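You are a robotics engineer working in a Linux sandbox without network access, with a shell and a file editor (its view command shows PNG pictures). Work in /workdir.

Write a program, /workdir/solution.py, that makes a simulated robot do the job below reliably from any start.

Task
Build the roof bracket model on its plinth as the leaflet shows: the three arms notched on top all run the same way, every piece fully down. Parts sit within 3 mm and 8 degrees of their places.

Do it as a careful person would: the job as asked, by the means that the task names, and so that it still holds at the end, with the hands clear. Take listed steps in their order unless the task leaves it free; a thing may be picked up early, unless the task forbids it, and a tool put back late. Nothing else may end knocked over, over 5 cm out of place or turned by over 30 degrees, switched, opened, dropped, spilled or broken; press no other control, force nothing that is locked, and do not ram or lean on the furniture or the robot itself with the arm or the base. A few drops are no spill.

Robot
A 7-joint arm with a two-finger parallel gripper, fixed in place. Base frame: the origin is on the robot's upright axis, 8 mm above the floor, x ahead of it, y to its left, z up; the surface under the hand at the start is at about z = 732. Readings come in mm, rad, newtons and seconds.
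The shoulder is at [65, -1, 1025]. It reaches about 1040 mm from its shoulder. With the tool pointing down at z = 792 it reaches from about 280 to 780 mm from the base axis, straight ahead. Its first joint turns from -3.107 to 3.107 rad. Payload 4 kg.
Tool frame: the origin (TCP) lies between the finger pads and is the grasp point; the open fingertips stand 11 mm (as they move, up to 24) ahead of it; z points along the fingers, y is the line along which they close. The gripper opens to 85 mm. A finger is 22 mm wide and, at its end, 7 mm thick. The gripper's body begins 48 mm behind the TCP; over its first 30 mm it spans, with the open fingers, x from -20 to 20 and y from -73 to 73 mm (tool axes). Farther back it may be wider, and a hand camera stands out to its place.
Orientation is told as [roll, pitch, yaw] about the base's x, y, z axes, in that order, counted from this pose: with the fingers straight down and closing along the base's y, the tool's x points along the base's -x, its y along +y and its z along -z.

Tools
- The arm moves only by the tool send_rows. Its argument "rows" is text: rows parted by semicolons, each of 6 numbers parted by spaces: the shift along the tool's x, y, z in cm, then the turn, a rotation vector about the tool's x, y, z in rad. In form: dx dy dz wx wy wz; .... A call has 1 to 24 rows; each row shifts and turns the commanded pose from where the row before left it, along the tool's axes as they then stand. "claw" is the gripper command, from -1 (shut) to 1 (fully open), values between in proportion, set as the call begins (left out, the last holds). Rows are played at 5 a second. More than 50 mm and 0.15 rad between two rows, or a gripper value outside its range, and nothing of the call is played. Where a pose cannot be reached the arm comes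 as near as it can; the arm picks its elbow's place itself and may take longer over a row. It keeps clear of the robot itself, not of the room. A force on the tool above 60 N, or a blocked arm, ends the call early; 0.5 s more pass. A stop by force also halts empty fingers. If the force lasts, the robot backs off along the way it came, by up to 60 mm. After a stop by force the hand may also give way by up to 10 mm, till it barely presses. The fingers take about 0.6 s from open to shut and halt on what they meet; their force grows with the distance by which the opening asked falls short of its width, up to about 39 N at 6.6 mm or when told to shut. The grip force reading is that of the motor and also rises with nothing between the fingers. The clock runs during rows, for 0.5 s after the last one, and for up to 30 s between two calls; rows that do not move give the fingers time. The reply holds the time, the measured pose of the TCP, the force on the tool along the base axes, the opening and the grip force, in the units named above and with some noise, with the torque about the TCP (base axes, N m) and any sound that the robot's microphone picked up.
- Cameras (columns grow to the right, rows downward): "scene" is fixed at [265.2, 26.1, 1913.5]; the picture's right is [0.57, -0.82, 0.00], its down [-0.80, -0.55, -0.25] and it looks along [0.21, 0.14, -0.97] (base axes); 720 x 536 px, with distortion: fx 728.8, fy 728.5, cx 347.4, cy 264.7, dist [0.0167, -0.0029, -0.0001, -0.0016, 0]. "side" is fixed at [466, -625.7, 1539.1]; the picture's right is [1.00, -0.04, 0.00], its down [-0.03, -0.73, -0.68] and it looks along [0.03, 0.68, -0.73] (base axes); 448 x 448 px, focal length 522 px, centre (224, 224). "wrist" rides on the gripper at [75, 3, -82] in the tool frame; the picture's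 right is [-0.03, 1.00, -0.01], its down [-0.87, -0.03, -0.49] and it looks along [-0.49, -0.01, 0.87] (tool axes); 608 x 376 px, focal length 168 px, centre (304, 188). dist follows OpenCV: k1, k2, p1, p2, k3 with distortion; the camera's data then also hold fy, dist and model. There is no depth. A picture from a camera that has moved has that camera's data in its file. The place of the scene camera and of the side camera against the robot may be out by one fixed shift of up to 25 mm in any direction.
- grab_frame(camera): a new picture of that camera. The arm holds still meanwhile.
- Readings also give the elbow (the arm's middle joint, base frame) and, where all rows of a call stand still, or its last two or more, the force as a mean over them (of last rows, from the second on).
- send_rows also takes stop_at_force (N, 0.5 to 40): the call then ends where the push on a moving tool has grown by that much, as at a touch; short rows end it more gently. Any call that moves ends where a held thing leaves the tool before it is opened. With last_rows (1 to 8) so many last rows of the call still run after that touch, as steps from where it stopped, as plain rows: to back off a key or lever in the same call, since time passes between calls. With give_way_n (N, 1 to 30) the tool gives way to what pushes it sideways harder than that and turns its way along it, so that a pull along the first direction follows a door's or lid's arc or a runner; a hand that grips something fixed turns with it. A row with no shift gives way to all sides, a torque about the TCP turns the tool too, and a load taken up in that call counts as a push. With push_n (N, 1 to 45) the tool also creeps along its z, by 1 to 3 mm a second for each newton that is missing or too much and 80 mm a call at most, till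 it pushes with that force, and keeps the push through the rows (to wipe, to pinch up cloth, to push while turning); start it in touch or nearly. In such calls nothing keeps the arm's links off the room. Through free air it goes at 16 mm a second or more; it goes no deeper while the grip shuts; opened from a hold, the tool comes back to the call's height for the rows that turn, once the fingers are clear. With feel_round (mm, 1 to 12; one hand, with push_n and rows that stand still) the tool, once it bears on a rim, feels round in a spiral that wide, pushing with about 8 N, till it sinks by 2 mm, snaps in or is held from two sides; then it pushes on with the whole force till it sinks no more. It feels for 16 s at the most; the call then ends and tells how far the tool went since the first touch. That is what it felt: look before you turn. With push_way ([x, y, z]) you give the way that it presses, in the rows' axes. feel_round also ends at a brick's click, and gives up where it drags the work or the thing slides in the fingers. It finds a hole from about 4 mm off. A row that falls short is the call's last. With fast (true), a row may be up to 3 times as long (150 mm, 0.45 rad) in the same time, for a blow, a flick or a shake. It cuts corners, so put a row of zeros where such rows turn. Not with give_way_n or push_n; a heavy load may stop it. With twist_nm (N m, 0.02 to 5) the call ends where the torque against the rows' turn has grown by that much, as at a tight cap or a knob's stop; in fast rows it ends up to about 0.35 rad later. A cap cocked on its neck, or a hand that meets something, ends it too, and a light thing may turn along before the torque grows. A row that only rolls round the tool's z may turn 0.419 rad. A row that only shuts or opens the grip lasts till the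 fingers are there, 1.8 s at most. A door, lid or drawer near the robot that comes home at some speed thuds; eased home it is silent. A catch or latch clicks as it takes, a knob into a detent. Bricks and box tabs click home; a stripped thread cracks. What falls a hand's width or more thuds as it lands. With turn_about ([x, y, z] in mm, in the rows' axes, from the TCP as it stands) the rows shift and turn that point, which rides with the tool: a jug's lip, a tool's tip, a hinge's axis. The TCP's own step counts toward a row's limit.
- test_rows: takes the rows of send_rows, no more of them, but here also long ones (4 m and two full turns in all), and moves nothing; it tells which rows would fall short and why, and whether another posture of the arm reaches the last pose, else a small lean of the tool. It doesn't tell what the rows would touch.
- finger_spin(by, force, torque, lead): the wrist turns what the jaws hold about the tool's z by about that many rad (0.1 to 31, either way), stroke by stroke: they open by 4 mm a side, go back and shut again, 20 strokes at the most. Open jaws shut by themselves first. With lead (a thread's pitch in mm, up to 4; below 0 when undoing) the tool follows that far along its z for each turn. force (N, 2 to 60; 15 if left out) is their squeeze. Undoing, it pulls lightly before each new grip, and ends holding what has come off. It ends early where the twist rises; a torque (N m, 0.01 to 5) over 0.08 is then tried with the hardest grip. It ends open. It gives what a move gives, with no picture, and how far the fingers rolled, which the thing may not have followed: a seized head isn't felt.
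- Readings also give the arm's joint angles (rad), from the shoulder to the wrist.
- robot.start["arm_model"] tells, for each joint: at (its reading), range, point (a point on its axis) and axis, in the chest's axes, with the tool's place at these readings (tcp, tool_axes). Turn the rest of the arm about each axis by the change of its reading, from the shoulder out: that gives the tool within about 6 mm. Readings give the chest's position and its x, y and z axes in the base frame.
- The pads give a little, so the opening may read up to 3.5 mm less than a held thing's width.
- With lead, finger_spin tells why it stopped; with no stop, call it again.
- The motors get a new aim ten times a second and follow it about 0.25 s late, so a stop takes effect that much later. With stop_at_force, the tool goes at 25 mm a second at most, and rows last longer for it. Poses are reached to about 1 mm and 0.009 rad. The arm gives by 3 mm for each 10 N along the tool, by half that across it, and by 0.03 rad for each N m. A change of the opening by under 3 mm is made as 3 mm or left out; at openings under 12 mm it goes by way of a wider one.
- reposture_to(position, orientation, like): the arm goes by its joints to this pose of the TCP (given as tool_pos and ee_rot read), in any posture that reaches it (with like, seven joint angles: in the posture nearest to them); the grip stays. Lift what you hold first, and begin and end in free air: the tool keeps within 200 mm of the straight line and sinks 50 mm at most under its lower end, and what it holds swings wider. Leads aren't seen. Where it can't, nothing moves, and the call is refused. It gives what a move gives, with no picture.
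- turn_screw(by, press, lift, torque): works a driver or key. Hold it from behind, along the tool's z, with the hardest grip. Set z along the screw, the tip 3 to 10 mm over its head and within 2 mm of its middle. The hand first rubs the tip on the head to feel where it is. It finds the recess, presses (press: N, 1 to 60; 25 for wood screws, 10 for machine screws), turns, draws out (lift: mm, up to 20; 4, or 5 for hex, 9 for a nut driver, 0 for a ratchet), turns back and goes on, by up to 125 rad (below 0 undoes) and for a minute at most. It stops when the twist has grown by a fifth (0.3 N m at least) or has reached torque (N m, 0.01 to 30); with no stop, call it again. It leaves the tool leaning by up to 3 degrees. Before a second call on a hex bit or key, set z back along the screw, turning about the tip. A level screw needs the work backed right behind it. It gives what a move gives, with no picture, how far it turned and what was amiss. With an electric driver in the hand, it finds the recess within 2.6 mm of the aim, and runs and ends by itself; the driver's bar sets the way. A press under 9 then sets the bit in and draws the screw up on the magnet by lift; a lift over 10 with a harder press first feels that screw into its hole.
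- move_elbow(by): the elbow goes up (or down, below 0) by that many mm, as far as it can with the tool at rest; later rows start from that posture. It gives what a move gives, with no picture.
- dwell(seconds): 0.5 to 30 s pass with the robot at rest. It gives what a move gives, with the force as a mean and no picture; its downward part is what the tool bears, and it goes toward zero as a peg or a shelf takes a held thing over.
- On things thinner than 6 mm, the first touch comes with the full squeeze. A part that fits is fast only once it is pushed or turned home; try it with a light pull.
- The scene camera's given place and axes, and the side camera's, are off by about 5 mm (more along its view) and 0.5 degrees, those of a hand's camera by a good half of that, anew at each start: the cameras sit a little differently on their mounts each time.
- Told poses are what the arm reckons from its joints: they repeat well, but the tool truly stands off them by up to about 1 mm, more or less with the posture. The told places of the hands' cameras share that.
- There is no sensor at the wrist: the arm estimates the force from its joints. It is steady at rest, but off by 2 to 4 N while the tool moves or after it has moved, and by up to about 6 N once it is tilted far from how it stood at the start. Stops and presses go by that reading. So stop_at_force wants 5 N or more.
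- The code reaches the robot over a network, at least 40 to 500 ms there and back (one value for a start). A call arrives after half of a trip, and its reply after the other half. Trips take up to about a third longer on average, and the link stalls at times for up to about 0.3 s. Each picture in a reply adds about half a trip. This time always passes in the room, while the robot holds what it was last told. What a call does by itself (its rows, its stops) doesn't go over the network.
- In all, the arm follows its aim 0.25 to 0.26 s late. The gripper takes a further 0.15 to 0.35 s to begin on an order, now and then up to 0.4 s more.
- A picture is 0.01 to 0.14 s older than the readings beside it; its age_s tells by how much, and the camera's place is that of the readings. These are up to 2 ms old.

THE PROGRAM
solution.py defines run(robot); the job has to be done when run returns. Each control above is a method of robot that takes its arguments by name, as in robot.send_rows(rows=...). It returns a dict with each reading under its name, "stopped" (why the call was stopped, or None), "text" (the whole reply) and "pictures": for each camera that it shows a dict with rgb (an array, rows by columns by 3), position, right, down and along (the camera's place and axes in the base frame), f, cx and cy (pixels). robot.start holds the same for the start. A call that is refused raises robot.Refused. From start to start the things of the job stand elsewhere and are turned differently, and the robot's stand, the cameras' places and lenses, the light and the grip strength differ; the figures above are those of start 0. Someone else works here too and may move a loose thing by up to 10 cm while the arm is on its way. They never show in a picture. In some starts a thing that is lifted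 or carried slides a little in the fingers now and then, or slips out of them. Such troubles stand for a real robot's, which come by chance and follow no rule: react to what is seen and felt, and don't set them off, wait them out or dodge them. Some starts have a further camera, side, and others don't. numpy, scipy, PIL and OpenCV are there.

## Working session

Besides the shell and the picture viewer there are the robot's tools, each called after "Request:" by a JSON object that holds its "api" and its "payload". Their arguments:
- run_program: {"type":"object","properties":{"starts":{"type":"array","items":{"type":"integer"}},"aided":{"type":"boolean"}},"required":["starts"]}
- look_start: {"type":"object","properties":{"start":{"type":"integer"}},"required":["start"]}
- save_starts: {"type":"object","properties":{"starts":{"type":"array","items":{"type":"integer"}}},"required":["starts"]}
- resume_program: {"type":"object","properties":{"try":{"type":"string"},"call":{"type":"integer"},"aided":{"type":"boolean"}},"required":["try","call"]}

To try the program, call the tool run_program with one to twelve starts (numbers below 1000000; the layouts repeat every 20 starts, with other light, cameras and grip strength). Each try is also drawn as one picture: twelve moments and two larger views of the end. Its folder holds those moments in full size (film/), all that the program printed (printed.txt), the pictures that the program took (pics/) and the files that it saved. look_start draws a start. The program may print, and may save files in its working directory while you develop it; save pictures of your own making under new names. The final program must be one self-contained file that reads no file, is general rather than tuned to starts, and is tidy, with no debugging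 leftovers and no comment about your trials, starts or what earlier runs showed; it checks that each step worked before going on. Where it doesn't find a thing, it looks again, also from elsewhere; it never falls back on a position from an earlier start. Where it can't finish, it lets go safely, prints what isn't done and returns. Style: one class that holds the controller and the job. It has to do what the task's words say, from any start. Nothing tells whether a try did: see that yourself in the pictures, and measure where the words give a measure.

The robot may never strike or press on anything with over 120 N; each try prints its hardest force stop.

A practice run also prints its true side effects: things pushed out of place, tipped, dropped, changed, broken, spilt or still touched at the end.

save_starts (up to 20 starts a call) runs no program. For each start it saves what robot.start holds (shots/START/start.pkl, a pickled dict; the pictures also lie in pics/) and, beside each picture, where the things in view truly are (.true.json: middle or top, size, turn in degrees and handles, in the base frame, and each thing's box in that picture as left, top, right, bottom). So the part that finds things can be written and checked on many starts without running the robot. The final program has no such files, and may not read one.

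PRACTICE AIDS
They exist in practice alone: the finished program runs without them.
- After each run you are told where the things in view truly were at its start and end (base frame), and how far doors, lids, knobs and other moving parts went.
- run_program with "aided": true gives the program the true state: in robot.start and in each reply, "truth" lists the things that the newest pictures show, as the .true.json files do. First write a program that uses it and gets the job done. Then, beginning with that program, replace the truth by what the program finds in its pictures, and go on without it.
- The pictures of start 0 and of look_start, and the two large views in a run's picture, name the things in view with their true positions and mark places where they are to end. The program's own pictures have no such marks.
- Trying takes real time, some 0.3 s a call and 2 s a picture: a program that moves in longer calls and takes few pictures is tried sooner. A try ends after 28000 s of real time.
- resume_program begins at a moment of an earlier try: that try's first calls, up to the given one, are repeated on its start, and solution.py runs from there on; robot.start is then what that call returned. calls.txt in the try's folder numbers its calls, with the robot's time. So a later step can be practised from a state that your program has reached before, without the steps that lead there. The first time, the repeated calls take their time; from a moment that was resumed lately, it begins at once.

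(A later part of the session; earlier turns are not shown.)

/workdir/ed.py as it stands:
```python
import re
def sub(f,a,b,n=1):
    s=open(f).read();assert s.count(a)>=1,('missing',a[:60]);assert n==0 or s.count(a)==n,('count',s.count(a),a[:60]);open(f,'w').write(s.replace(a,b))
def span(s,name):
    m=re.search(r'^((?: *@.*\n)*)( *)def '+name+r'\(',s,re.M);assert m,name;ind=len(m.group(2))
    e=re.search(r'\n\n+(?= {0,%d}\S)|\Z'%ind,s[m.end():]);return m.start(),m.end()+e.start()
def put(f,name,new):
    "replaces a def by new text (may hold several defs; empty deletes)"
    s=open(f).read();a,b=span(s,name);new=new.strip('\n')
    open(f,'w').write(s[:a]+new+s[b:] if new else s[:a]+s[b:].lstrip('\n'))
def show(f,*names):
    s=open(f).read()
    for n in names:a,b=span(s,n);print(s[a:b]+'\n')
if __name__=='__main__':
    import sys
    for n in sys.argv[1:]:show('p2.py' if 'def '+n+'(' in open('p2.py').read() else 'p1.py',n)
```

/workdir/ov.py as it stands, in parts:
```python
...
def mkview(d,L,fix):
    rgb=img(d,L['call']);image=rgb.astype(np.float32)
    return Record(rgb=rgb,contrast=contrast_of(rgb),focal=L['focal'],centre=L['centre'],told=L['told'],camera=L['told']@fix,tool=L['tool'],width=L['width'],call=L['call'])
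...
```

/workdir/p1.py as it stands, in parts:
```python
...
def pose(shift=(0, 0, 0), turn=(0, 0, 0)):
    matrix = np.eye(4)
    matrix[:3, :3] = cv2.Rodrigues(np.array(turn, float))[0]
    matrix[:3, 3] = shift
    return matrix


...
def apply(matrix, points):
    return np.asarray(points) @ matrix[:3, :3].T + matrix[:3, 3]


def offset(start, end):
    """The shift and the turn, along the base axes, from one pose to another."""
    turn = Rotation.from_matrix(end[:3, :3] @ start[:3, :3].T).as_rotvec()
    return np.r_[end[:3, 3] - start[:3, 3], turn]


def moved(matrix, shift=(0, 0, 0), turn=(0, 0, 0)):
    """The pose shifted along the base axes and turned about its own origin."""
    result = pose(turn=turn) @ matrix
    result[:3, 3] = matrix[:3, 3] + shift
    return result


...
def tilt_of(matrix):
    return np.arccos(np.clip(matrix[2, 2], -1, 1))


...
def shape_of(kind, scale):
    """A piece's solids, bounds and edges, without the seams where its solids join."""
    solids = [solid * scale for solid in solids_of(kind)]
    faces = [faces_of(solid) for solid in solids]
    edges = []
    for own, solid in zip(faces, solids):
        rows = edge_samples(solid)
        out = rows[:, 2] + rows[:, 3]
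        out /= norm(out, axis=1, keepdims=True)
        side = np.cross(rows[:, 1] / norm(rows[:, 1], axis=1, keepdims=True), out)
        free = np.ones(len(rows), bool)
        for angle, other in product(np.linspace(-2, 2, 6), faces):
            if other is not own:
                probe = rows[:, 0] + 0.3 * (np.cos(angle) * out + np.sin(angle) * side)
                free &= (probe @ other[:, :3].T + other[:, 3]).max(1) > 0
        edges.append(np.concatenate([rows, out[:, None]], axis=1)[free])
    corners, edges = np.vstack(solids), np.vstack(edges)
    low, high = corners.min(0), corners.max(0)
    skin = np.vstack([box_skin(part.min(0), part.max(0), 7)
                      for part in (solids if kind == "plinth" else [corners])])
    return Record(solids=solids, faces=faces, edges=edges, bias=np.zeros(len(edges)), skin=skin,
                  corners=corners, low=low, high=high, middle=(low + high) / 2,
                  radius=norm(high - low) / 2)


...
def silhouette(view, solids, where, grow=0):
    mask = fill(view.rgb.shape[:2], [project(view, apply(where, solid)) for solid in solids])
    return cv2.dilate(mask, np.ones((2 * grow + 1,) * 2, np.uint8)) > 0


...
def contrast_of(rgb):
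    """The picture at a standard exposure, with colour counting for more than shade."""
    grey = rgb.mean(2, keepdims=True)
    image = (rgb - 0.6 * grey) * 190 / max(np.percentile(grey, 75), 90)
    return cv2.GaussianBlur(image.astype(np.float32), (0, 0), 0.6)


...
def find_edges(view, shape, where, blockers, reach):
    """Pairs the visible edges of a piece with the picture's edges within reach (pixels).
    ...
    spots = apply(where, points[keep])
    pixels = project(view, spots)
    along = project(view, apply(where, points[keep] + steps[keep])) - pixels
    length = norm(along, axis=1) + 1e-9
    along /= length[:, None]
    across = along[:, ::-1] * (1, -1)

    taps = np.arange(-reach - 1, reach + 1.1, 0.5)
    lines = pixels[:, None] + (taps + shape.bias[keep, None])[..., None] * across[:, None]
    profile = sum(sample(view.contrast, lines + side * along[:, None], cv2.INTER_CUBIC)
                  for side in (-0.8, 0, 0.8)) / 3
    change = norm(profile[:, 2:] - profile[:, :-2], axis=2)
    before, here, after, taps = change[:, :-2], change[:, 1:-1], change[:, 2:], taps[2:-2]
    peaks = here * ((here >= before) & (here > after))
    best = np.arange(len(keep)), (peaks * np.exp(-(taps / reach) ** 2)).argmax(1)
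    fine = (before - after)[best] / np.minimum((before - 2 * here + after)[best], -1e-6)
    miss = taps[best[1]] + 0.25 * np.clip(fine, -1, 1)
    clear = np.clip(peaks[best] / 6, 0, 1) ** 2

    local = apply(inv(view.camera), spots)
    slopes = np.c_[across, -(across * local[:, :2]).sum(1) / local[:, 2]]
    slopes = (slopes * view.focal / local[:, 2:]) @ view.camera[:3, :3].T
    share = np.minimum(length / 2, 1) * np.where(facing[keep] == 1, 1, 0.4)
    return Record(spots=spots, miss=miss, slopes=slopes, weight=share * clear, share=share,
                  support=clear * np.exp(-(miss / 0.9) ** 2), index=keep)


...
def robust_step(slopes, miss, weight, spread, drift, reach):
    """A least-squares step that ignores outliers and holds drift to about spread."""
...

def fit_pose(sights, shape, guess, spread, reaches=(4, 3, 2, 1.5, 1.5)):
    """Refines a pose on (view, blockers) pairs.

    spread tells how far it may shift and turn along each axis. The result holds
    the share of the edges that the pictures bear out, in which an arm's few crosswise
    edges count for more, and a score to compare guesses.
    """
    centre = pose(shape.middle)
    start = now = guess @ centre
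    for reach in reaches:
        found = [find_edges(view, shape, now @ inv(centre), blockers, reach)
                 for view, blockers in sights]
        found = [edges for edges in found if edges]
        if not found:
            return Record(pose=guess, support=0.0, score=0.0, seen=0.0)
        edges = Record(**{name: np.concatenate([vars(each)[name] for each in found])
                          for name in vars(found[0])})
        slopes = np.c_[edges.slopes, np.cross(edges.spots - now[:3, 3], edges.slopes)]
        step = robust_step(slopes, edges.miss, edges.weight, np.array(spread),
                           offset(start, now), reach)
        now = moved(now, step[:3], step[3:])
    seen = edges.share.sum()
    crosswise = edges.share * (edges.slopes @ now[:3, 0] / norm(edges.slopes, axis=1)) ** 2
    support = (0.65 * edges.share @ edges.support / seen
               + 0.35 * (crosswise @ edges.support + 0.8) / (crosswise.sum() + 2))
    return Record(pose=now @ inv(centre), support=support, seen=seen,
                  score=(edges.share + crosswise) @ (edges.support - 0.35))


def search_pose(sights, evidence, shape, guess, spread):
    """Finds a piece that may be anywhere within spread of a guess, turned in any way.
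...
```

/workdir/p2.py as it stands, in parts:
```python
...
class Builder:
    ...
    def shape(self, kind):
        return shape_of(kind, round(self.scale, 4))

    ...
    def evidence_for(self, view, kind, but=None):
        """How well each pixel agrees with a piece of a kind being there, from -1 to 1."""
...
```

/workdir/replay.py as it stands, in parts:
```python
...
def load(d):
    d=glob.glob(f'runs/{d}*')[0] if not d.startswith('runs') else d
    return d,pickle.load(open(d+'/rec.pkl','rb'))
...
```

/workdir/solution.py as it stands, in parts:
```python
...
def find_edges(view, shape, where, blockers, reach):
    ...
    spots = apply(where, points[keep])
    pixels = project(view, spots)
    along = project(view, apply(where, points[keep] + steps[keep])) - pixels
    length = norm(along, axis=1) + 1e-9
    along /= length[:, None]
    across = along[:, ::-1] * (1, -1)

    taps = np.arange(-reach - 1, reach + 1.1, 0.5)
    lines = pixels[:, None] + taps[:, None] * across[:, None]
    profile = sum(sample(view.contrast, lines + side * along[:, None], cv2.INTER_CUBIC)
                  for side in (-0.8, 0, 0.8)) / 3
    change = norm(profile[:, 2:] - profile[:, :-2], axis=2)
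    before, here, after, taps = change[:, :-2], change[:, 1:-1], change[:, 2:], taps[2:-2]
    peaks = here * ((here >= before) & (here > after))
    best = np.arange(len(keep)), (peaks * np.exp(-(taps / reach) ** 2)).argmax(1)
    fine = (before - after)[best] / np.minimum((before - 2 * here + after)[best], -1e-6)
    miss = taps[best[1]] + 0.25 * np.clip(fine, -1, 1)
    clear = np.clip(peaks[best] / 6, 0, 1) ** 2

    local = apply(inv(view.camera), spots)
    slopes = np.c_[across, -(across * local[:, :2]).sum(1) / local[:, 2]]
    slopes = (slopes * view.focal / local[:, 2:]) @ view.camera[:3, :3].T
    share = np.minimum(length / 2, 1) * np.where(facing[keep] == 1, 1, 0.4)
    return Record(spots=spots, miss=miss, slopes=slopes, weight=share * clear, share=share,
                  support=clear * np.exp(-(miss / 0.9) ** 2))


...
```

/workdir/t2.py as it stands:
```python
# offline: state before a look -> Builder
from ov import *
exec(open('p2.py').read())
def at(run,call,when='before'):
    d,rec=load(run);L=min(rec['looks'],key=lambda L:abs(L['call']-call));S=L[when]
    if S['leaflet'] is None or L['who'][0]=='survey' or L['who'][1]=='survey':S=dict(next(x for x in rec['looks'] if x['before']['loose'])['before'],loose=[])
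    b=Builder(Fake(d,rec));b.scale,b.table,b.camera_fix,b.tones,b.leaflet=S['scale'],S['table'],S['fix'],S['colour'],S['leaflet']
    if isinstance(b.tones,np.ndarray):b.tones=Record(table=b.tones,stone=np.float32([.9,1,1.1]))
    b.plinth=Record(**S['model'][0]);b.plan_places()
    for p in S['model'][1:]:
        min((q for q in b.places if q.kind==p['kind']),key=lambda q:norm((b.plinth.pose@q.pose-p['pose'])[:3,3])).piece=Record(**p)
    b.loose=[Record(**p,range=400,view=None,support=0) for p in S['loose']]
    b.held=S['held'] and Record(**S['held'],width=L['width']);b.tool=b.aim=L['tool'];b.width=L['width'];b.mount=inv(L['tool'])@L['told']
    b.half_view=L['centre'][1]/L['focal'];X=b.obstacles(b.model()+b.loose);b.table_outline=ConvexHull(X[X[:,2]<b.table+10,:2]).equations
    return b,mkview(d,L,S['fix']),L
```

View /workdir/start0/pics/000_side.png

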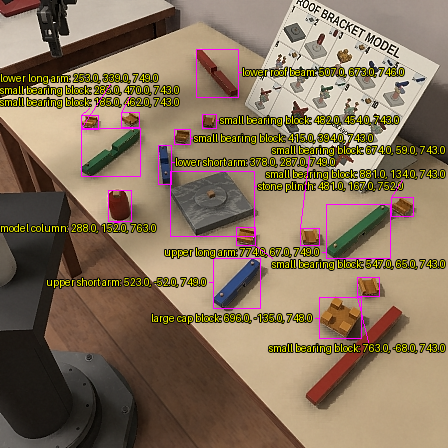

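```bash
cd /workdir && python3 t9.py 015 016 020 | cut -c1-120; cat ov.py | head -40; cat sim.py
```

```text
015_start4 74 large cap bl p [-0. -0. 11.] d [-0.5 -0.2  3.3] tilt 0 hand 0.2  51.2 26.8 15
016_start1 302 lower long a p [-27.  -0.  23.] d [ 0.3 -0.2  3.1] tilt 4 hand 0.3  20.5 30.4 21
016_start1 369 small bearin p [-1. -0. 20.] d [0.3 0.6 2.3] tilt 0 hand 0.2  32.5 30.8 17
016_start1 454 small bearin p [ 0. -0. 22.] d [-0.2 -0.6 -1.7] tilt 2 hand 1.9  32.8 30.2 24
016_start1 455 small bearin p [ 0. -0. 22.] d [-0.1  0.1 -1.8] tilt 3 hand 0.2  32.8 30.5 5
016_start4 87 large cap bl p [-5. -0. 12.] d [ 0.7 -0.3 19.2] tilt 8 hand 0.5  51.2 26.0 19
016_start4 93 large cap bl p [-5. -0. 12.] d [ 2.2 -0.2 18.4] tilt 9 hand 0.6  51.2 26.5 11
016_start4 96 large cap bl p [-5. -0. 12.] d [-0.5  0.7 16.3] tilt 0 hand 0.2 STOP 51.2 26.0 8
016_start4 242 small bearin p [-0.  1. 18.] d [ 1.  -1.1 -2.5] tilt 0 hand 0.3  30.1 26.0 24
016_start4 366 small bearin p [-0.  1. 18.] d [-0.9 -0.4 -3.3] tilt 1 hand 0.2  30.1 26.1 22
020_start11 343 lower long a p [-26.   0.  23.] d [-1.1 -0.  -1.3] tilt 1 hand 0.4  20.4 40.8 2
020_start11 403 small bearin p [ 1.  1. 20.] d [-1.5 -0.2  0.9] tilt 0 hand 0.1  32.4 40.0 5
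020_start5 305 lower long a p [-27.  -0.  24.] d [ 1.7 -0.5 -0.5] tilt 0 hand 0.5  20.0 20.6 9
020_start5 455 small bearin p [ 1. -1. 20.] d [-1.6  0.7  0.7] tilt 0 hand 0.3  31.9 20.5 20
020_start7 64 model column p [-0. -0. 11.] d [0.4 0.3 0.4] tilt 4 hand 0.2 STOP 46.4 18.1 11
020_start7 65 model column p [-0. -0. 11.] d [0.8 0.1 0.6] tilt 2 hand 0.0  46.4 18.1 3
020_start7 212 small bearin p [-1. -0. 18.] d [0.  0.3 3.5] tilt 1 hand 0.2  34.0 18.9 5
020_start7 321 upper long a p [-28.  -0.  22.] d [0.5 0.4 1.6] tilt 4 hand 1.5  21.2 18.6 13
020_start7 326 upper long a p [-28.  -0.  22.] d [ 0.1  0.  -1.2] tilt 2 hand 0.9 STOP 21.2 18.9 6
020_start7 335 upper long a p [-28.  -0.  22.] d [-0.1  0.2 -2. ] tilt 0 hand 2.9  21.2 18.7 6
020_start7 445 small bearin p [-4. -0. 15.] d [-2.9  0.7 -0.1] tilt 1 hand 90.4  34.0 18.1 14
020_start7 658 lower roof b p [-27.   0.  27.] d [-0.5 -0.6  3.2] tilt 49 hand 41.3  29.6 19.0 16
020_start7 713 lower roof b p [-36.  -1.  25.] d [0.4 1.  2.3] tilt 1 hand 0.8  21.2 18.3 16
020_start7 715 lower roof b p [-36.  -1.  25.] d [-0.1  0.5  2.4] tilt 1 hand 2.9  21.2 18.7 2
020_start9 574 lower roof b p [-35.  -1.  26.] d [1.7 1.4 0.9] tilt 0 hand 0.3  19.6 22.3 24
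# python3 ov.py RUN cols scale [crop=..] [before|raw] calls... : overlays of the program's beliefs -> v/a.png
import sys
from replay import *
exec(open('p1.py').read())
def mkview(d,L,fix):
    rgb=img(d,L['call']);image=rgb.astype(np.float32)
    return Record(rgb=rgb,contrast=contrast_of(rgb),focal=L['focal'],centre=L['centre'],told=L['told'],camera=L['told']@fix,tool=L['tool'],width=L['width'],call=L['call'])
def draw(v,items,scale,sc,crop=None,raw=False):
    im=cv2.resize(v.rgb[...,::-1],None,fx=sc,fy=sc,interpolation=cv2.INTER_CUBIC)
    for i,(k,P,c) in enumerate([] if raw else items):
        e=find_edges(v,shape_of(k,round(scale,4)),P,[(shape_of(k2,round(scale,4)).faces,P2) for j,(k2,P2,_) in enumerate(items) if j!=i],1)
        if e:
            u=((project(v,e.spots)+.5)*sc-.5).round().astype(int);im[u[:,1],u[:,0]]=c
    if crop:im=im[int(crop[1]*sc):int(crop[3]*sc),int(crop[0]*sc):int(crop[2]*sc)]
    return im.copy()
def sheet(ims,cols,out='a'):
    while len(ims)%cols:ims.append(ims[0]*0)
    cv2.imwrite(f'v/{out}.png',np.vstack([np.hstack(ims[i:i+cols]) for i in range(0,len(ims),cols)]))
if __name__=='__main__':
    d,rec=load(sys.argv[1]);cols,sc=int(sys.argv[2]),float(sys.argv[3]);a=sys.argv[4:];crop=None;when='after';raw=False
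    if a[0].startswith('crop='):crop=[int(x) for x in a.pop(0)[5:].split(',')]
    if a[0]=='before':when=a.pop(0)
    if a[0]=='raw':raw=a.pop(0)
    ims=[]
    for c in map(int,a):
        L=min(rec['looks'],key=lambda L:abs(L['call']-c));S=L[when];v=mkview(d,L,S['fix'])
        items=[(p['kind'],p['pose'],(255,255,0)) for p in S['loose']]+[(p['kind'],p['pose'],(0,255,255)) for p in S['model']]
        H=L['before']['held'] and (S['held'] or L['before']['held'])
        if H:items.append((H['kind'],v.tool@H['grip'],(255,0,255)))
        im=draw(v,items,S['scale'],sc,crop,raw);cv2.putText(im,f"{L['call']} {L['who'][-1]}",(3,14),0,.5,(255,255,255),1);ims.append(im)
    sheet(ims,cols)
# python3 sim.py LAYOUT SEED [slip prob]: kinematic stand-in for logic tests -> runs/sim_L_S/
import sys,os,json,pickle,shutil
os.environ['OMP_NUM_THREADS']=os.environ['OPENBLAS_NUM_THREADS']='1'
exec(open('p1.py').read());cv2.setNumThreads(1)
from col import NAMES
RGB={RED:(190,60,50),GREEN:(60,135,80),BLUE:(70,85,160),ORANGE:(205,135,45),STONE:(115,115,118)}
class Sim:
    class Refused(Exception):pass
    def __init__(s,lay,seed,slip,out):
        s.rng=r=np.random.default_rng(seed*20+lay);s.slip=slip;s.out=out;s.n=0;s.t=0
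        s.start=S=pickle.load(open(f'shots/{lay}/start.pkl','rb'));p=s.pic=S['pictures']['wrist']
        s.tool=pose(S['tool_pos'],Rotation.from_euler('xyz',S['ee_rot']).as_rotvec())@np.diag([-1.,1,-1,1]);s.w=85;s.held=None
        s.mount=inv(s.tool)@pose(p['position'],Rotation.from_matrix(np.c_[p['right'],p['down'],p['along']]).as_rotvec());s.fix=pose(r.normal(0,2,3),r.normal(0,.003,3))
        T=json.load(open(f'shots/{lay}/pics/000_scene.true.json'));T=T if isinstance(T,list) else T['things'];s.sc=round(T[0]['size'][0]/140,3);s.z=T[0]['foot_top_z'][0]
        s.P=[Record(kind=NAMES[t['name']],name=t['name'],pose=pose([*t['centre'][:2],s.z],np.radians(t['yaw'])*UP),at=None) for t in T];s.pl=s.P[0].pose
        (c,wh,a)=cv2.minAreaRect(np.vstack([s.pts(p)[:,:2] for p in s.P]).astype(np.float32));a=np.radians(a)+(PI/2 if wh[0]>wh[1] else 0)
        if heading(a)[:2]@c<0:a+=PI
        s.TB=pose([*c,s.z],a*UP);s.half=np.array([min(wh)/2+70,max(max(wh)/2+60,600)])
        s.leaf=pose(s.pl[:3,3]+(200+0*r.random())*heading(a),a*UP)
        while min(norm(s.pts(p)[:,None,:2]-s.lp()[None,:,:2],axis=2).min() for p in s.P)<25:s.leaf=s.leaf@pose((10,0,0))
        ub=Record(kind='upper beam',name='upper roof beam',at=None,pose=pose())
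        while True:
            ub.pose=s.TB@pose(np.r_[r.uniform(-1,1,2)*(s.half-90),0],r.uniform(0,7)*UP)
            if s.free(ub,25) and 300<norm(ub.pose[:2,3]-(60,0))<790:break
        s.P.append(ub);s.places=[('column',0,0,32),('cap',0,0,87)];z=107
        for tier in HALF_LENGTH:
            s.places+=[('lower '+tier,0,0,z),('upper '+tier,PI/2,0,z)]
            if tier in PEG_AT:z+=28;s.places+=[('block',i*PI/2,PEG_AT[tier],z) for i in range(4)];z+=13
        s.places=[(k,s.pl@spin(y)@pose(s.sc*np.array([o,0,z]))) for k,y,o,z in s.places];s.events=[]
    def lp(s):return apply(s.leaf,sheet_points(list(product(np.linspace(0,1,40),np.linspace(0,1,20)))))
    def sh(s,p):return shape_of(p.kind,s.sc)
    def pts(s,p):return apply(p.pose,s.sh(p).edges[::2,0])
    def free(s,p,gap,skip=None):
        o=np.vstack([apply(q.pose,s.sh(q).skin) for q in s.P if q is not p and q is not skip]+[s.lp(),s.lp()*(1,1,0)+s.z*UP])
        return box_distance(apply(inv(p.pose),o),s.sh(p).low,s.sh(p).high)>gap and (abs(apply(inv(s.TB),s.pts(p))[:,:2])<s.half).all()
    def scatter(s,p,turn,rad):
        c=apply(p.pose,s.sh(p).middle)
        for i in range(9999):
            spot=np.r_[c[:2]+s.rng.normal(0,rad+i/5,2),s.z];on=abs(apply(inv(s.pl),spot)[:2]).max()<62*s.sc
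            p.pose=resting_pose(s.sh(p),turn,s.rng.uniform(0,7),spot+on*23.3*s.sc*UP)
            if s.free(p,.3):return
    def seat(s,p):
        return min(((apart(Q,p.pose)+.01*abs(Q[2,3]-p.pose[2,3])+99*(Q[2,3]>p.pose[2,3]+3),i,Q) for i,(k,Q) in enumerate(s.places) if k==p.kind),key=lambda x:x[0])
    def release(s):
        p=s.held;s.held=None;d,i,Q=s.seat(p)
        if d<3:
            y=wrap(yaw_of(p.pose)-yaw_of(Q),PI/2);p.pose=pose(Q[:3,3]+np.clip((p.pose-Q)[:3,3],-.6,.6)*(1,1,0),(yaw_of(p.pose)-y+np.clip(y,-.005,.005)+(p.kind=='block')*s.rng.normal(0,.015))*UP);p.at=i;return
        up=p.pose[2,:3];C=[(pose(turn=t)@spin(a))[2,:3] for t in resting_turns(p.kind) for a in np.arange(0,6.2,.05 if p.kind=='column' else symmetry(p.kind))]
        b=max(C,key=lambda c:c@up+(.2*c[2] if is_bar(p.kind) else 0));R=Rotation.align_vectors([UP],[p.pose[:3,:3]@b])[0].as_rotvec()
        m=pose(s.sh(p).middle);p.pose=moved(p.pose@m,turn=R)@inv(m);h=s.pts(p)[:,2].min()-s.z;p.pose=moved(p.pose,-h*UP)
        if h>12:s.events.append(f'DROP{h:.0f}@{s.n}')
    def reply(s,stop=None):
        e=Rotation.from_matrix((s.tool@np.diag([-1.,1,-1,1]))[:3,:3]).as_euler('xyz')
        return {'t':s.t,'tool_pos':s.tool[:3,3].round(1).tolist(),'ee_rot':e,'grip_width':s.w,'joint angles':[0]*7,'wrist_force':[0]*3,'stopped':stop,'text':stop or '','pictures':{},'truth':s.truth()}
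    def truth(s):return [dict(name=p.name,centre=apply(p.pose,s.sh(p).middle).round(1).tolist(),yaw=np.degrees(yaw_of(p.pose)),tilt=round(np.degrees(tilt_of(p.pose)))) for p in s.P]
    def send_rows(s,rows,claw=None,stop_at_force=None,**kw):
        s.n+=1;rows=np.array([r.split() for r in rows.split(';')],float);s.t+=.8
        if len(rows)>24 or norm(rows[:,:3],axis=1).max()>5 or norm(rows[:,3:],axis=1).max()>.15:raise s.Refused('row too long')
        if claw is not None:
            w=(claw+1)*42.5
            if s.held and w>s.w:s.release()
            if not s.held:
                for p in s.P[1:]:
                    L=apply(inv(s.tool),s.pts(p));K=apply(inv(s.tool)@p.pose,s.sh(p).skin);wd=np.ptp(L[:,1])
                    if w<s.w and ((abs(K[:,0])<11)&(K[:,2]<tip_ahead(w)+1)&(abs(K[:,1])<s.w/2)).any() and w<wd<s.w+15:
                        g=inv(s.tool)@p.pose;j=abs(g[1,:3]).argmax();ax=g[:3,j]
                        if p.kind!='column':g=moved(g,turn=np.cross(ax*np.sign(ax[1]),(0,1,0)))
                        wd=s.sc*(44 if p.kind=='column' else (0,20,28)[j] if is_bar(p.kind) else np.ptp(shape_of(p.kind,1).corners[:,j]));c=(0,0,14*s.sc) if is_bar(p.kind) else s.sh(p).middle
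                        s.g=moved(g,(0,-apply(g,c)[1],0));s.held=p;p.pose=s.tool@s.g;w=wd;s.fuse=s.rng.integers(6,25) if s.rng.random()<s.slip and p.at is None else 1e9;p.at=None;break
                s.w=w
        for r in rows:
            n=int(norm(r[:3])*10/(.5 if stop_at_force else 15))+1;goal=s.tool@pose(r[:3]*10,r[3:]);ch=offset(s.tool,goal)/n;s.t+=.2
            for _ in range(n):
                new=moved(s.tool,ch[:3],ch[3:]);B=hand_boxes(s.w)
                for name,X,p in [(p.kind,s.pts(p),p) for p in s.P if p is not s.held and apart(p.pose,new)<330]+[('leaf',s.lp(),None)]:
                    L=apply(inv(new),X)[:,None];hit=((L>B[:,0]+.7)&(L<B[:,1]-.7)).all(2).any()
                    if s.held and not(p and s.seat(s.held)[0]<4):L=apply(inv(new@s.g),X);hit|=any((L@f[:,:3].T+f[:,3]).max(1).min()<-.7 for f in s.sh(s.held).faces)
                    if p and s.w<13 and box_distance(apply(inv(p.pose)@new,[(0,0,24.7)]),s.sh(p).low,s.sh(p).high)<.5 and abs(ch[2])<.3*norm(ch[:2]):p.pose=moved(p.pose,ch[:3]*(1,1,0));continue
                    if hit and ch[2]<.5*norm(ch[:3]):
                        if s.w>13:s.events.append(f'HIT {name}@{s.n}')
                        return s.reply('force')
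                if s.held:
                    p=s.held;p.pose=new@s.g;d,i,Q=s.seat(p)
                    if ch[2]<0 and (s.pts(p)[:,2].min()<s.z-.2 or d<4 and p.pose[2,3]<Q[2,3]-.2):p.pose=s.tool@s.g;return s.reply('force')
                s.tool=new
            if s.held:
                s.fuse-=1
                if s.fuse<0:
                    p=s.held;s.held=None;U=resting_turns(p.kind);t=U[s.rng.integers(len(U))];s.scatter(p,t,35);s.w=max(s.w-8,0);s.events.append(f'slip {p.kind[-5:]} {norm(t):.1f}{"P"*int(s.pts(p)[:,2].min()>s.z+9)}@{s.n}');return s.reply('the held thing left the tool')
        return s.reply()
    def grab_frame(s,camera):
        s.n+=1;told=s.tool@s.mount;C=told@s.fix;p=s.pic;H,W=p['rgb'].shape[:2];K=3;im=np.zeros((H*K,W*K,3),np.uint8);im[:]=(110,75,45);Z=np.zeros((H*K,W*K),np.float32);Ci=inv(C);f=p['f']*K;c=np.array([p['cx'],p['cy']])*K-.5
        def poly(X,col,bias=1):
            L=apply(Ci,X);n=np.cross(L[1]-L[0],L[2]-L[0]);d=n@L[0];O=[]
            for a,b in zip(L,np.roll(L,-1,0)):
                if a[2]>8:O.append(a)
                if (a[2]>8)!=(b[2]>8):O.append(a+(b-a)*(8-a[2])/(b[2]-a[2]))
            if len(O)<3 or abs(d)<1e-9:return
            O=np.array(O);u=f*O[:,:2]/O[:,2:]+c;lo=np.maximum(np.ceil(u.min(0)),0).astype(int);hi=np.minimum(u.max(0)+1,(W*K,H*K)).astype(int)
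            if (hi<=lo).any():return
            x=np.arange(lo[0],hi[0],dtype=np.float32)[None];y=np.arange(lo[1],hi[1],dtype=np.float32)[:,None];z=np.float32(n[0]/d/f*bias)*(x-np.float32(c[0]))+(n[1]/d/f*bias*(y-c[1])+n[2]/d*bias).astype(np.float32);sl=np.s_[lo[1]:hi[1],lo[0]:hi[0]];m=z>Z[sl]
            for a,b in zip(u,np.roll(u,-1,0)):m&=np.sign(d)*(b[0]-a[0])*(y-a[1])>=np.sign(d)*(b[1]-a[1])*(x-a[0])
            np.copyto(Z[sl],z,where=m);im[sl][m]=col
        quad=np.array([(-1,-1),(1,-1),(1,1),(-1,1)]);poly(apply(s.TB,np.c_[quad*s.half,[0]*4]),(180,165,140));poly(apply(s.leaf,sheet_points(quad/2+.5)),(225,220,210))
        for d in DRAWINGS:poly(apply(s.leaf,sheet_points(d+quad*(.045,.065))),(120,70,70),1.001)
        for q in s.P:
            for X,N in tris(q.kind,s.sc):
                X=apply(q.pose,X);N=q.pose[:3,:3]@N
                if N@(C[:3,3]-X[0])>0:poly(X,np.array(RGB[COLOUR[q.kind]])*(.68+.35*N@(.35,.2,.9))*(.88+.12*np.clip((X[:,2].mean()-q.pose[2,3])/25,-1,1)))
        v=Record(rgb=p['rgb'],centre=np.array([p['cx'],p['cy']])-.5,focal=p['f'],tool=s.tool,camera=C,width=s.w)
        im=cv2.resize(im,(W,H),interpolation=cv2.INTER_AREA);im[cv2.erode(hand_mask(v).astype(np.uint8),np.ones((7,7)))>0]=35
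        im=np.clip(cv2.GaussianBlur(im,(0,0),.6)+s.rng.normal(0,1.5,im.shape),0,255).astype(np.uint8);cv2.imwrite(f'{s.out}/pics/{s.n}_wrist.png',im[...,::-1])
        return {'pictures':{'wrist':dict(p,rgb=im,position=told[:3,3],right=told[:3,0],down=told[:3,1],along=told[:3,2])},'truth':s.truth()}
@lru_cache(99)
def tris(kind,sc):
    out=[]
    for so,F in zip(shape_of(kind,sc).solids,shape_of(kind,sc).faces):
        for e in F:
            X=so[abs(so@e[:3]+e[3])<2e-3];d=X-X.mean(0);out.append((X[np.argsort(np.arctan2(d@np.cross(e[:3],d[0]),d@d[0]))],e[:3]))
    return out
if __name__=='__main__':
    lay,seed=int(sys.argv[1]),int(sys.argv[2]);out=f'runs/s{seed:02d}_start{lay}';shutil.rmtree(out,True);os.makedirs(out+'/pics')
    sim=Sim(lay,seed,float(sys.argv[3]) if len(sys.argv)>3 else 0,out)
    for c,p in sim.start['pictures'].items():cv2.imwrite(f'{out}/pics/000_{c}.png',p['rgb'][...,::-1])
    shutil.copy('solution.py',out);G=dict(LOGNAME=out+'/log.txt',RECNAME=out+'/rec.pkl');so=sys.stdout;sys.stdout=open(out+'/printed.txt','w')
    exec(compile(open('solution.py').read(),out+'/solution.py','exec'),G);G['run'](sim);sys.stdout.close();sys.stdout=so
    print(lay,seed,'built',sum(p.at is not None for p in sim.P),'calls',sim.n,*sim.events[:9],sep=' ')
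```

```bash
cd /workdir && cat > t7.py <<'EOF'
# tracking of held pieces over recorded runs
from t2 import *
import glob,pickle,os
def cases():
    if os.path.exists('/tmp/held.pkl'):return pickle.load(open('/tmp/held.pkl','rb'))
    out=[]
    for run in sorted(sum([glob.glob(f'runs/{p}*') for p in ('015','016','020')],[])):
        run=run[5:];d,rec=load(run)
        for L in rec['looks']:
            H=L['before']['held']
            if not H or L['who'][-1] not in('pick','look_past','line_up'):continue
            v=mkview(d,L,L['before']['fix']);T=v.tool;v.camera=inv(v.tool)@v.camera;v.tool=pose();sc=round(L['before']['scale'],4);sh=shape_of(H['kind'],sc)
            if L['who'][-1]=='pick':G=H['grip'];n=0
            n+=1
            if tilt_of(T@G)>.3 or n>5:continue
            c=apply(T@G,sh.middle);t=min(L['truth'],key=lambda t:norm(t['centre']-c));ok=norm(t['centre']-c)<25 and H['kind']!='upper beam'
            out.append(Record(run=run,call=L['call'],kind=H['kind'],sc=sc,v=v,G=G,dz=(t['centre']-c)[2] if ok else 0,tilt=t['tilt'] if ok else 0,n=n,b=np.degrees(tilt_of(T@G))))
    pickle.dump(out,open('/tmp/held.pkl','wb'));return out
def fit2(v,shape,guess,spread,lw,reaches=(4,3,2,1.5,1.5)):
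    centre=inv(guess)@pose((0,0,18));start=now=guess@centre
    for reach in reaches:
        e=find_edges(v,shape,now@inv(centre),[],reach)
        sl=np.c_[e.slopes,np.cross(e.spots-now[:3,3],e.slopes)];side=(e.slopes[:,1]/norm(e.slopes,axis=1))**2
        st=robust_step(sl,e.miss,e.weight*(1-side*(1-lw)),np.array(spread),offset(start,now),reach);now=moved(now,st[:3],st[3:])
    return now@inv(centre)
if __name__=='__main__':
    C=cases();print(len(C))
    for name,sp,lw,re in (('firm',(2,.5,.5,.003,.01,.005),1,(4,3,2,1.5,1.5)),('B',(1,.5,1.5,.003,.015,.005),.1,(4,3,2,2)),('C',(1,.5,1,.003,.01,.005),.3,(4,3,3,2.5))):
        R={};S=[]
        for c in C:
            sh=shape_of(c.kind,c.sc);P=fit2(c.v,sh,c.G,sp,lw,re);m=pose(sh.middle);o=offset(np.eye(4),inv(c.G@m)@P@m)
            if abs(c.dz)>1.6 or abs(c.tilt-c.b)>1.6:S.append(f"{c.kind[:9]} {c.dz:.1f}/{c.tilt}:{o[2]:.1f}/{np.degrees(o[4]):.1f}") if c.n in(2,4) else 0
            else:R.setdefault(c.kind,[]).append((o[0],o[2],np.degrees(o[4])))
        print(name)
        for k,r in R.items():r=np.array(r);print(f"  {k:12}{len(r):4} mean",r.mean(0).round(1),'sd',r.std(0).round(1),'max',abs(r).max(0).round(1))
        print('  ',' | '.join(S))
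EOF
python3 t7.py
```

```text
Traceback (most recent call last):
  File "/workdir/t7.py", line 27, in <module>
    C=cases();print(len(C))
  File "/workdir/t7.py", line 14, in cases
    n+=1
    ^
UnboundLocalError: cannot access local variable 'n' where it is not associated with a value
```

```bash
cd /workdir && python3 - <<'EOF'
from replay import *
for r in ('015_start1','016_start1','020_start5'):
    d,rec=load(r);print([tuple(L['who']) for L in rec['looks'][15:24]])
EOF
```

```text
[]
[('pick', 'sight_from_above'), ('pick', 'still_there'), ('make_room', 'shift_piece'), ('set_down', 'look_at'), ('pick', 'sight_from_above'), ('pick', 'still_there'), ('put_on', 'line_up'), ('put_on', 'line_up'), ('put_on', 'inspect')]
[('pick', 'sight_from_above'), ('pick', 'still_there'), ('shift_piece', 'pick'), ('set_down', 'look_at'), ('pick', 'sight_from_above'), ('pick', 'still_there'), ('advance', 'pick'), ('line_up', 'look_past'), ('line_up', 'look_past')]
```

```bash
cd /workdir && python3 - <<'EOF'
from ed import *
sub('t7.py',"""            if not H or L['who'][-1] not in('pick','look_past','line_up'):continue
""","""            if not H:n=0;continue
""")
sub('t7.py',"if L['who'][-1]=='pick':G=H['grip'];n=0","if n==0:G=H['grip']")
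sub('t7.py',"('015','016','020')","('016','020')")
EOF
python3 t7.py
```

```text
bash:  5977 Killed                     python3 t7.py
```

```bash
cd /workdir && rm -f /tmp/held.pkl && python3 - <<'EOF'
from ed import *
sub('t7.py',"            out.append(Record(run","            v.contrast=v.rgb=None\n            out.append(Record(run")
sub('t7.py',"sh=shape_of(c.kind,c.sc);P=fit2(c.v,sh,c.G,sp,lw,re)","sh=shape_of(c.kind,c.sc);P=fit2(full(c),sh,c.G,sp,lw,re)")
sub('t7.py',"def fit2(","def full(c):\n    rgb=img('runs/'+c.run,c.call);return Record(**vars(c.v)|dict(rgb=rgb,contrast=contrast_of(rgb)))\ndef fit2(")
EOF
free -m; time python3 t7.py
```

```text
               total        used        free      shared  buff/cache   available
Mem:            3984         276        3800          13          63        3708
Swap:              0           0           0
665
firm
  upper long    31 mean [-0.2  0.   0. ] sd [0.8 0.2 0.1] max [1.5 0.5 0.5]
  column        33 mean [-0.2 -0.1  0. ] sd [0.3 0.4 0.1] max [0.7 0.8 0.2]
  cap           29 mean [-0.1 -0.  -0. ] sd [0.3 0.2 0.2] max [0.8 0.8 0.7]
  lower short   32 mean [-0.1  0.2 -0. ] sd [0.4 0.3 0.2] max [0.7 0.9 0.4]
  upper short   52 mean [-0.1 -0.   0. ] sd [1.  0.2 0.2] max [2.7 0.4 0.5]
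  block        290 mean [-0.1  0.   0. ] sd [0.6 0.1 0.1] max [1.8 0.4 0.3]
  lower beam    35 mean [-0.1 -0.  -0.1] sd [0.4 0.3 0.4] max [1.  1.  1.5]
  upper beam    42 mean [ 0.  0. -0.] sd [0.5 0.3 0.4] max [0.9 0.7 1. ]
  lower long    35 mean [-0.4  0.   0.1] sd [0.5 0.2 0.2] max [1.7 0.4 0.4]
   lower lon -3.9/1:-0.1/0.5 | block -3.1/1:-0.4/0.0 | block 0.7/1:-0.1/0.2 | cap -17.6/8:0.0/0.0 | cap -17.1/9:0.1/0.0 | block 2.6/3:0.2/-0.1 | block 4.2/6:0.2/-0.0 | cap -1.6/0:-0.7/-0.2 | cap -1.9/0:-0.8/-0.2 | lower sho -2.1/1:-0.3/-0.3 | upper lon -2.3/0:0.1/0.1 | upper lon -2.0/0:-0.1/0.2 | block -1.9/0:-0.1/-0.0 | block -1.7/0:-0.1/0.0 | block -1.9/1:-0.2/0.1 | block -1.8/0:-0.2/-0.1 | block -1.8/0:-0.2/-0.1 | block -1.7/1:-0.3/0.2 | block -1.7/1:-0.3/0.1 | column 2.2/0:0.5/-0.1 | column 2.5/0:0.8/-0.2 | cap 1.8/1:0.5/-0.0 | cap 1.6/1:0.4/0.0 | lower sho 1.7/0:0.7/-0.3 | lower sho 1.7/1:0.9/-0.1 | upper sho 1.9/0:0.2/-0.1 | block 2.1/1:0.1/0.2 | block 1.8/1:0.1/-0.0 | block 2.4/1:0.0/0.1 | upper lon 1.8/0:-0.1/0.2 | block 1.9/0:0.3/-0.3 | block 2.3/0:0.3/-0.2 | block 1.8/0:0.5/-0.3 | block 2.1/0:0.0/-0.0 | lower bea 1.6/1:0.9/0.1 | lower bea 1.7/1:0.6/-0.0 | cap 1.9/0:0.2/0.2 | block 1.8/0:0.1/-0.0 | upper lon -0.8/4:-0.3/0.8 | upper lon 2.1/2:0.4/-0.8 | block 1.9/0:0.2/-0.1 | lower bea -0.3/1:-0.6/-1.2
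B
  upper long    31 mean [-0.2  0.1  0.1] sd [0.7 0.2 0.2] max [1.4 0.7 0.6]
  column        33 mean [-0.2 -0.1 -0. ] sd [0.3 0.5 0.1] max [0.7 0.9 0.2]
  cap           29 mean [-0.   0.1 -0. ] sd [0.3 0.4 0.3] max [1.2 1.  0.8]
  lower short   32 mean [-0.1  0.   0.1] sd [0.4 0.5 0.2] max [0.8 1.  0.6]
  upper short   52 mean [ 0.  -0.1  0. ] sd [0.8 0.4 0.2] max [2.3 1.2 0.6]
  block        290 mean [0.  0.2 0. ] sd [0.6 0.5 0.3] max [1.8 1.7 0.9]
  lower beam    35 mean [-0.1 -0.1 -0.1] sd [0.4 0.4 0.2] max [1.  1.1 0.4]
  upper beam    42 mean [0.1 0.2 0. ] sd [0.4 0.4 0.2] max [0.8 0.9 1. ]
  lower long    35 mean [-0.3 -0.   0.2] sd [0.6 0.4 0.3] max [1.7 1.3 0.7]
   lower lon -3.9/1:-2.7/0.6 | block -3.1/1:-2.3/-0.1 | block 0.7/1:-0.8/0.4 | cap -17.6/8:0.6/0.0 | cap -17.1/9:0.7/0.0 | block 2.6/3:2.2/-0.5 | block 4.2/6:2.9/0.1 | cap -1.6/0:-0.9/-0.0 | cap -1.9/0:-1.1/-0.1 | lower sho -2.1/1:-0.9/0.1 | upper lon -2.3/0:0.0/0.1 | upper lon -2.0/0:-0.0/0.1 | block -1.9/0:-0.6/-0.3 | block -1.7/0:-0.3/-0.0 | block -1.9/1:-0.3/0.1 | block -1.8/0:-0.6/-0.0 | block -1.8/0:-0.5/-0.2 | block -1.7/1:-0.6/0.2 | block -1.7/1:-0.6/0.2 | column 2.2/0:0.7/-0.1 | column 2.5/0:1.8/-0.2 | cap 1.8/1:0.7/-0.0 | cap 1.6/1:0.0/0.0 | lower sho 1.7/0:1.3/0.1 | lower sho 1.7/1:1.2/-0.1 | upper sho 1.9/0:0.5/0.1 | block 2.1/1:0.5/0.2 | block 1.8/1:0.9/-0.2 | block 2.4/1:0.1/0.2 | upper lon 1.8/0:0.0/0.2 | block 1.9/0:0.9/-0.4 | block 2.3/0:1.7/-0.2 | block 1.8/0:1.3/-0.4 | block 2.1/0:0.2/-0.0 | lower bea 1.6/1:1.1/-0.1 | lower bea 1.7/1:0.6/0.0 | cap 1.9/0:0.2/0.2 | block 1.8/0:0.5/-0.1 | upper lon -0.8/4:0.0/0.1 | upper lon 2.1/2:0.1/-0.6 | block 1.9/0:0.6/-0.0 | lower bea -0.3/1:-1.0/-0.2
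C
  upper long    31 mean [-0.2  0.1  0. ] sd [0.7 0.3 0.2] max [1.3 0.8 0.5]
  column        33 mean [-0.1 -0.  -0. ] sd [0.3 0.5 0.1] max [0.7 0.9 0.2]
  cap           29 mean [-0.1  0.1 -0. ] sd [0.2 0.3 0.2] max [0.8 0.9 0.7]
  lower short   32 mean [-0.1  0.1  0. ] sd [0.5 0.5 0.1] max [0.7 1.  0.4]
  upper short   52 mean [-0.1 -0.   0. ] sd [0.9 0.3 0.2] max [2.5 0.6 0.4]
  block        290 mean [-0.   0.2  0. ] sd [0.6 0.4 0.2] max [1.9 1.4 0.5]
  lower beam    35 mean [-0.1 -0.1 -0.1] sd [0.4 0.4 0.2] max [1.  1.1 0.4]
  upper beam    42 mean [ 0.1  0.3 -0. ] sd [0.5 0.4 0.3] max [0.9 1.  1.1]
  lower long    35 mean [-0.3  0.1  0.1] sd [0.5 0.3 0.2] max [1.7 0.7 0.5]
   lower lon -3.9/1:-2.5/0.7 | block -3.1/1:-1.8/0.0 | block 0.7/1:-0.6/0.2 | cap -17.6/8:0.3/0.0 | cap -17.1/9:0.4/0.0 | block 2.6/3:1.9/-0.4 | block 4.2/6:2.4/-0.1 | cap -1.6/0:-0.8/-0.0 | cap -1.9/0:-1.0/-0.1 | lower sho -2.1/1:-0.7/-0.0 | upper lon -2.3/0:0.0/0.1 | upper lon -2.0/0:-0.1/0.1 | block -1.9/0:-0.4/-0.1 | block -1.7/0:-0.2/-0.1 | block -1.9/1:-0.3/0.1 | block -1.8/0:-0.5/-0.0 | block -1.8/0:-0.4/-0.1 | block -1.7/1:-0.6/0.1 | block -1.7/1:-0.5/0.1 | column 2.2/0:0.7/-0.1 | column 2.5/0:1.7/-0.2 | cap 1.8/1:0.7/-0.0 | cap 1.6/1:0.5/0.0 | lower sho 1.7/0:1.3/0.1 | lower sho 1.7/1:1.2/-0.1 | upper sho 1.9/0:0.4/-0.0 | block 2.1/1:0.4/0.1 | block 1.8/1:0.7/-0.1 | block 2.4/1:0.1/0.1 | upper lon 1.8/0:-0.0/0.1 | block 1.9/0:0.9/-0.3 | block 2.3/0:1.5/-0.2 | block 1.8/0:1.2/-0.3 | block 2.1/0:0.2/0.0 | lower bea 1.6/1:1.1/-0.0 | lower bea 1.7/1:0.6/-0.0 | cap 1.9/0:0.2/0.2 | block 1.8/0:0.4/-0.1 | upper lon -0.8/4:0.2/0.4 | upper lon 2.1/2:0.3/-0.7 | block 1.9/0:0.5/-0.1 | lower bea -0.3/1:-1.1/-0.6
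real	0m59.993s
user	0m53.781s
sys	0m6.187s
```

```bash
cd /workdir && python3 - <<'EOF'
from ed import *
put('p1.py','as_seen','')
sub('p1.py',"""    return Record(solids=solids, faces=faces, edges=edges, bias=np.zeros(len(edges)), skin=skin,
                  corners=corners, low=low, high=high, middle=(low + high) / 2,
                  radius=norm(high - low) / 2)""","""    return Record(solids=solids, faces=faces, edges=edges, skin=skin, corners=corners,
                  low=low, high=high, middle=(low + high) / 2, radius=norm(high - low) / 2)""")
sub('p1.py',"(taps + shape.bias[keep, None])[..., None] * across[:, None]","taps[:, None] * across[:, None]")
sub('p1.py',"np.exp(-(miss / 0.9) ** 2), index=keep)","np.exp(-(miss / 0.9) ** 2))")
put('p1.py','fit_pose','''
def fit_pose(sights, shape, guess, spread, reaches=(4, 3, 2, 1.5, 1.5), trust=(1, 1, 1)):
    """Refines a pose on (view, blockers) pairs.

    spread tells how far it may shift and turn along each axis, trust how much the edges
    that face along each axis count. The result holds the share of the edges that the
    pictures bear out, in which an arm's few crosswise edges count for more, and a score
    to compare guesses.
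    """
    centre = pose(shape.middle)
    start = now = guess @ centre
    for reach in reaches:
        found = [find_edges(view, shape, now @ inv(centre), blockers, reach)
                 for view, blockers in sights]
        found = [edges for edges in found if edges]
        if not found:
            return Record(pose=guess, support=0.0, score=0.0, seen=0.0)
        edges = Record(**{name: np.concatenate([vars(each)[name] for each in found])
                          for name in vars(found[0])})
        facing = edges.slopes / norm(edges.slopes, axis=1, keepdims=True)
        slopes = np.c_[edges.slopes, np.cross(edges.spots - now[:3, 3], edges.slopes)]
        step = robust_step(slopes, edges.miss, edges.weight * (facing ** 2 @ trust),
                           np.array(spread), offset(start, now), reach)
        now = moved(now, step[:3], step[3:])
    seen, crosswise = edges.share.sum(), edges.share * (facing @ now[:3, 0]) ** 2
    support = (0.65 * edges.share @ edges.support / seen
               + 0.35 * (crosswise @ edges.support + 0.8) / (crosswise.sum() + 2))
    return Record(pose=now @ inv(centre), support=support, seen=seen,
                  score=(edges.share + crosswise) @ (edges.support - 0.35))
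''')
EOF
cat > t10.py <<'EOF'
from t7 import *
for c in cases():
    sh=shape_of(c.kind,c.sc);v=full(c);tw=.05 if c.kind=='column' else .005
    f=fit_pose([(v,[])],sh,c.G,(1,.5,1.5,.003,.015,tw),(4,3,2,2),(1,.1,1))
    if c.n==1:s0=f.support
    if f.support<(s0 if c.n>1 else .75)-.1:
        b,v0,L=at(c.run,c.call);ev=b.evidence_for(v0,c.kind);area=abs(ev[silhouette(v,sh.solids,c.G)]).sum()+1
        cov=lambda f:ev[silhouette(v,sh.solids,f.pose)].sum()/area
        out=''
        for g in (fit_pose([(v,[])],sh,c.G,(5,.5,5,.003,.2,tw),(6,4,3,2,1.5,1.5)),search_pose([(v,[])],[ev],sh,c.G,(25,.6,25,.006,.6,2*tw))):
            m=pose(sh.middle);o=offset(np.eye(4),inv(c.G@m)@g.pose@m)
            if g.support+cov(g)-f.support-cov(f)>.1:out+=f" | {g.support-f.support:.2f} {cov(g)-cov(f):.2f} x{o[0]:.1f} z{o[2]:.1f} p{np.degrees(o[4]):.1f}"
        if out:print(c.run[1:3]+c.run[9:],c.call,c.kind,f"T {c.dz:.1f}/{c.tilt} {s0:.2f}>{f.support:.2f}",out)
EOF
time python3 t10.py
```

```text
162 208 upper short T -1.0/0 0.79>0.49  | 0.23 0.03 x-3.6 z-0.4 p-0.5 | 0.24 0.03 x-3.7 z-0.2 p-0.4
162 407 block T -0.2/0 0.56>0.56  | 0.11 -0.01 x0.4 z0.2 p3.8
164 88 cap T -18.1/8 0.11>0.11  | 0.09 0.14 x0.2 z1.9 p0.0 | 0.70 0.47 x0.0 z-18.8 p0.2
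164 244 block T 2.8/1 0.64>0.64  | 0.13 -0.01 x-0.4 z2.3 p-3.6
164 367 block T 4.1/1 0.40>0.40  | 0.32 -0.05 x0.4 z2.2 p-5.0
203 184 block T 1.4/0 0.42>0.42  | 0.15 0.04 x-4.4 z-3.7 p2.0 | 0.17 0.01 x-14.5 z-19.7 p29.9
206 140 upper short T -0.5/1 0.94>0.66  | 0.28 0.03 x1.6 z-0.2 p-0.0 | 0.28 0.04 x1.6 z-0.2 p-0.0
207 322 upper long T -0.8/4 0.80>0.65  | 0.10 0.02 x0.4 z-0.9 p2.7
207 714 lower beam T -0.9/1 0.89>0.79  | 0.10 0.00 x0.1 z-2.3 p-2.8
207 716 lower beam T -1.1/1 0.89>0.79  | 0.10 0.00 x0.1 z-2.3 p-2.8
209 324 upper long T -0.6/0 0.76>0.63  | 0.16 -0.00 x1.2 z2.7 p-4.9
209 328 upper long T -0.1/1 0.76>0.66  | 0.10 -0.00 x1.3 z1.1 p-2.6 | 0.16 -0.00 x1.1 z4.4 p-5.5
209 347 block T -0.2/0 0.49>0.49  | 0.12 -0.02 x-19.5 z-26.1 p37.6
209 463 block T 0.0/0 0.75>0.42  | 0.21 0.03 x2.3 z-2.4 p3.6 | 0.16 0.02 x16.1 z-22.9 p-33.3
209 465 block T -0.6/4 0.75>0.43  | 0.13 0.03 x2.5 z-2.5 p3.4 | 0.18 0.02 x16.1 z-22.8 p-32.6
209 467 block T -0.6/4 0.75>0.41  | 0.17 0.03 x2.6 z-2.6 p3.4 | 0.17 0.02 x16.6 z-23.4 p-36.5
209 513 block T -0.2/1 0.75>0.47  | 0.12 0.04 x2.2 z-2.6 p3.3
209 515 block T -0.4/1 0.75>0.44  | 0.14 0.03 x2.0 z-2.4 p3.4
209 522 block T -0.3/1 0.75>0.45  | 0.14 0.04 x2.2 z-2.6 p3.4
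real	0m54.151s
user	0m52.791s
sys	0m2.120s
```

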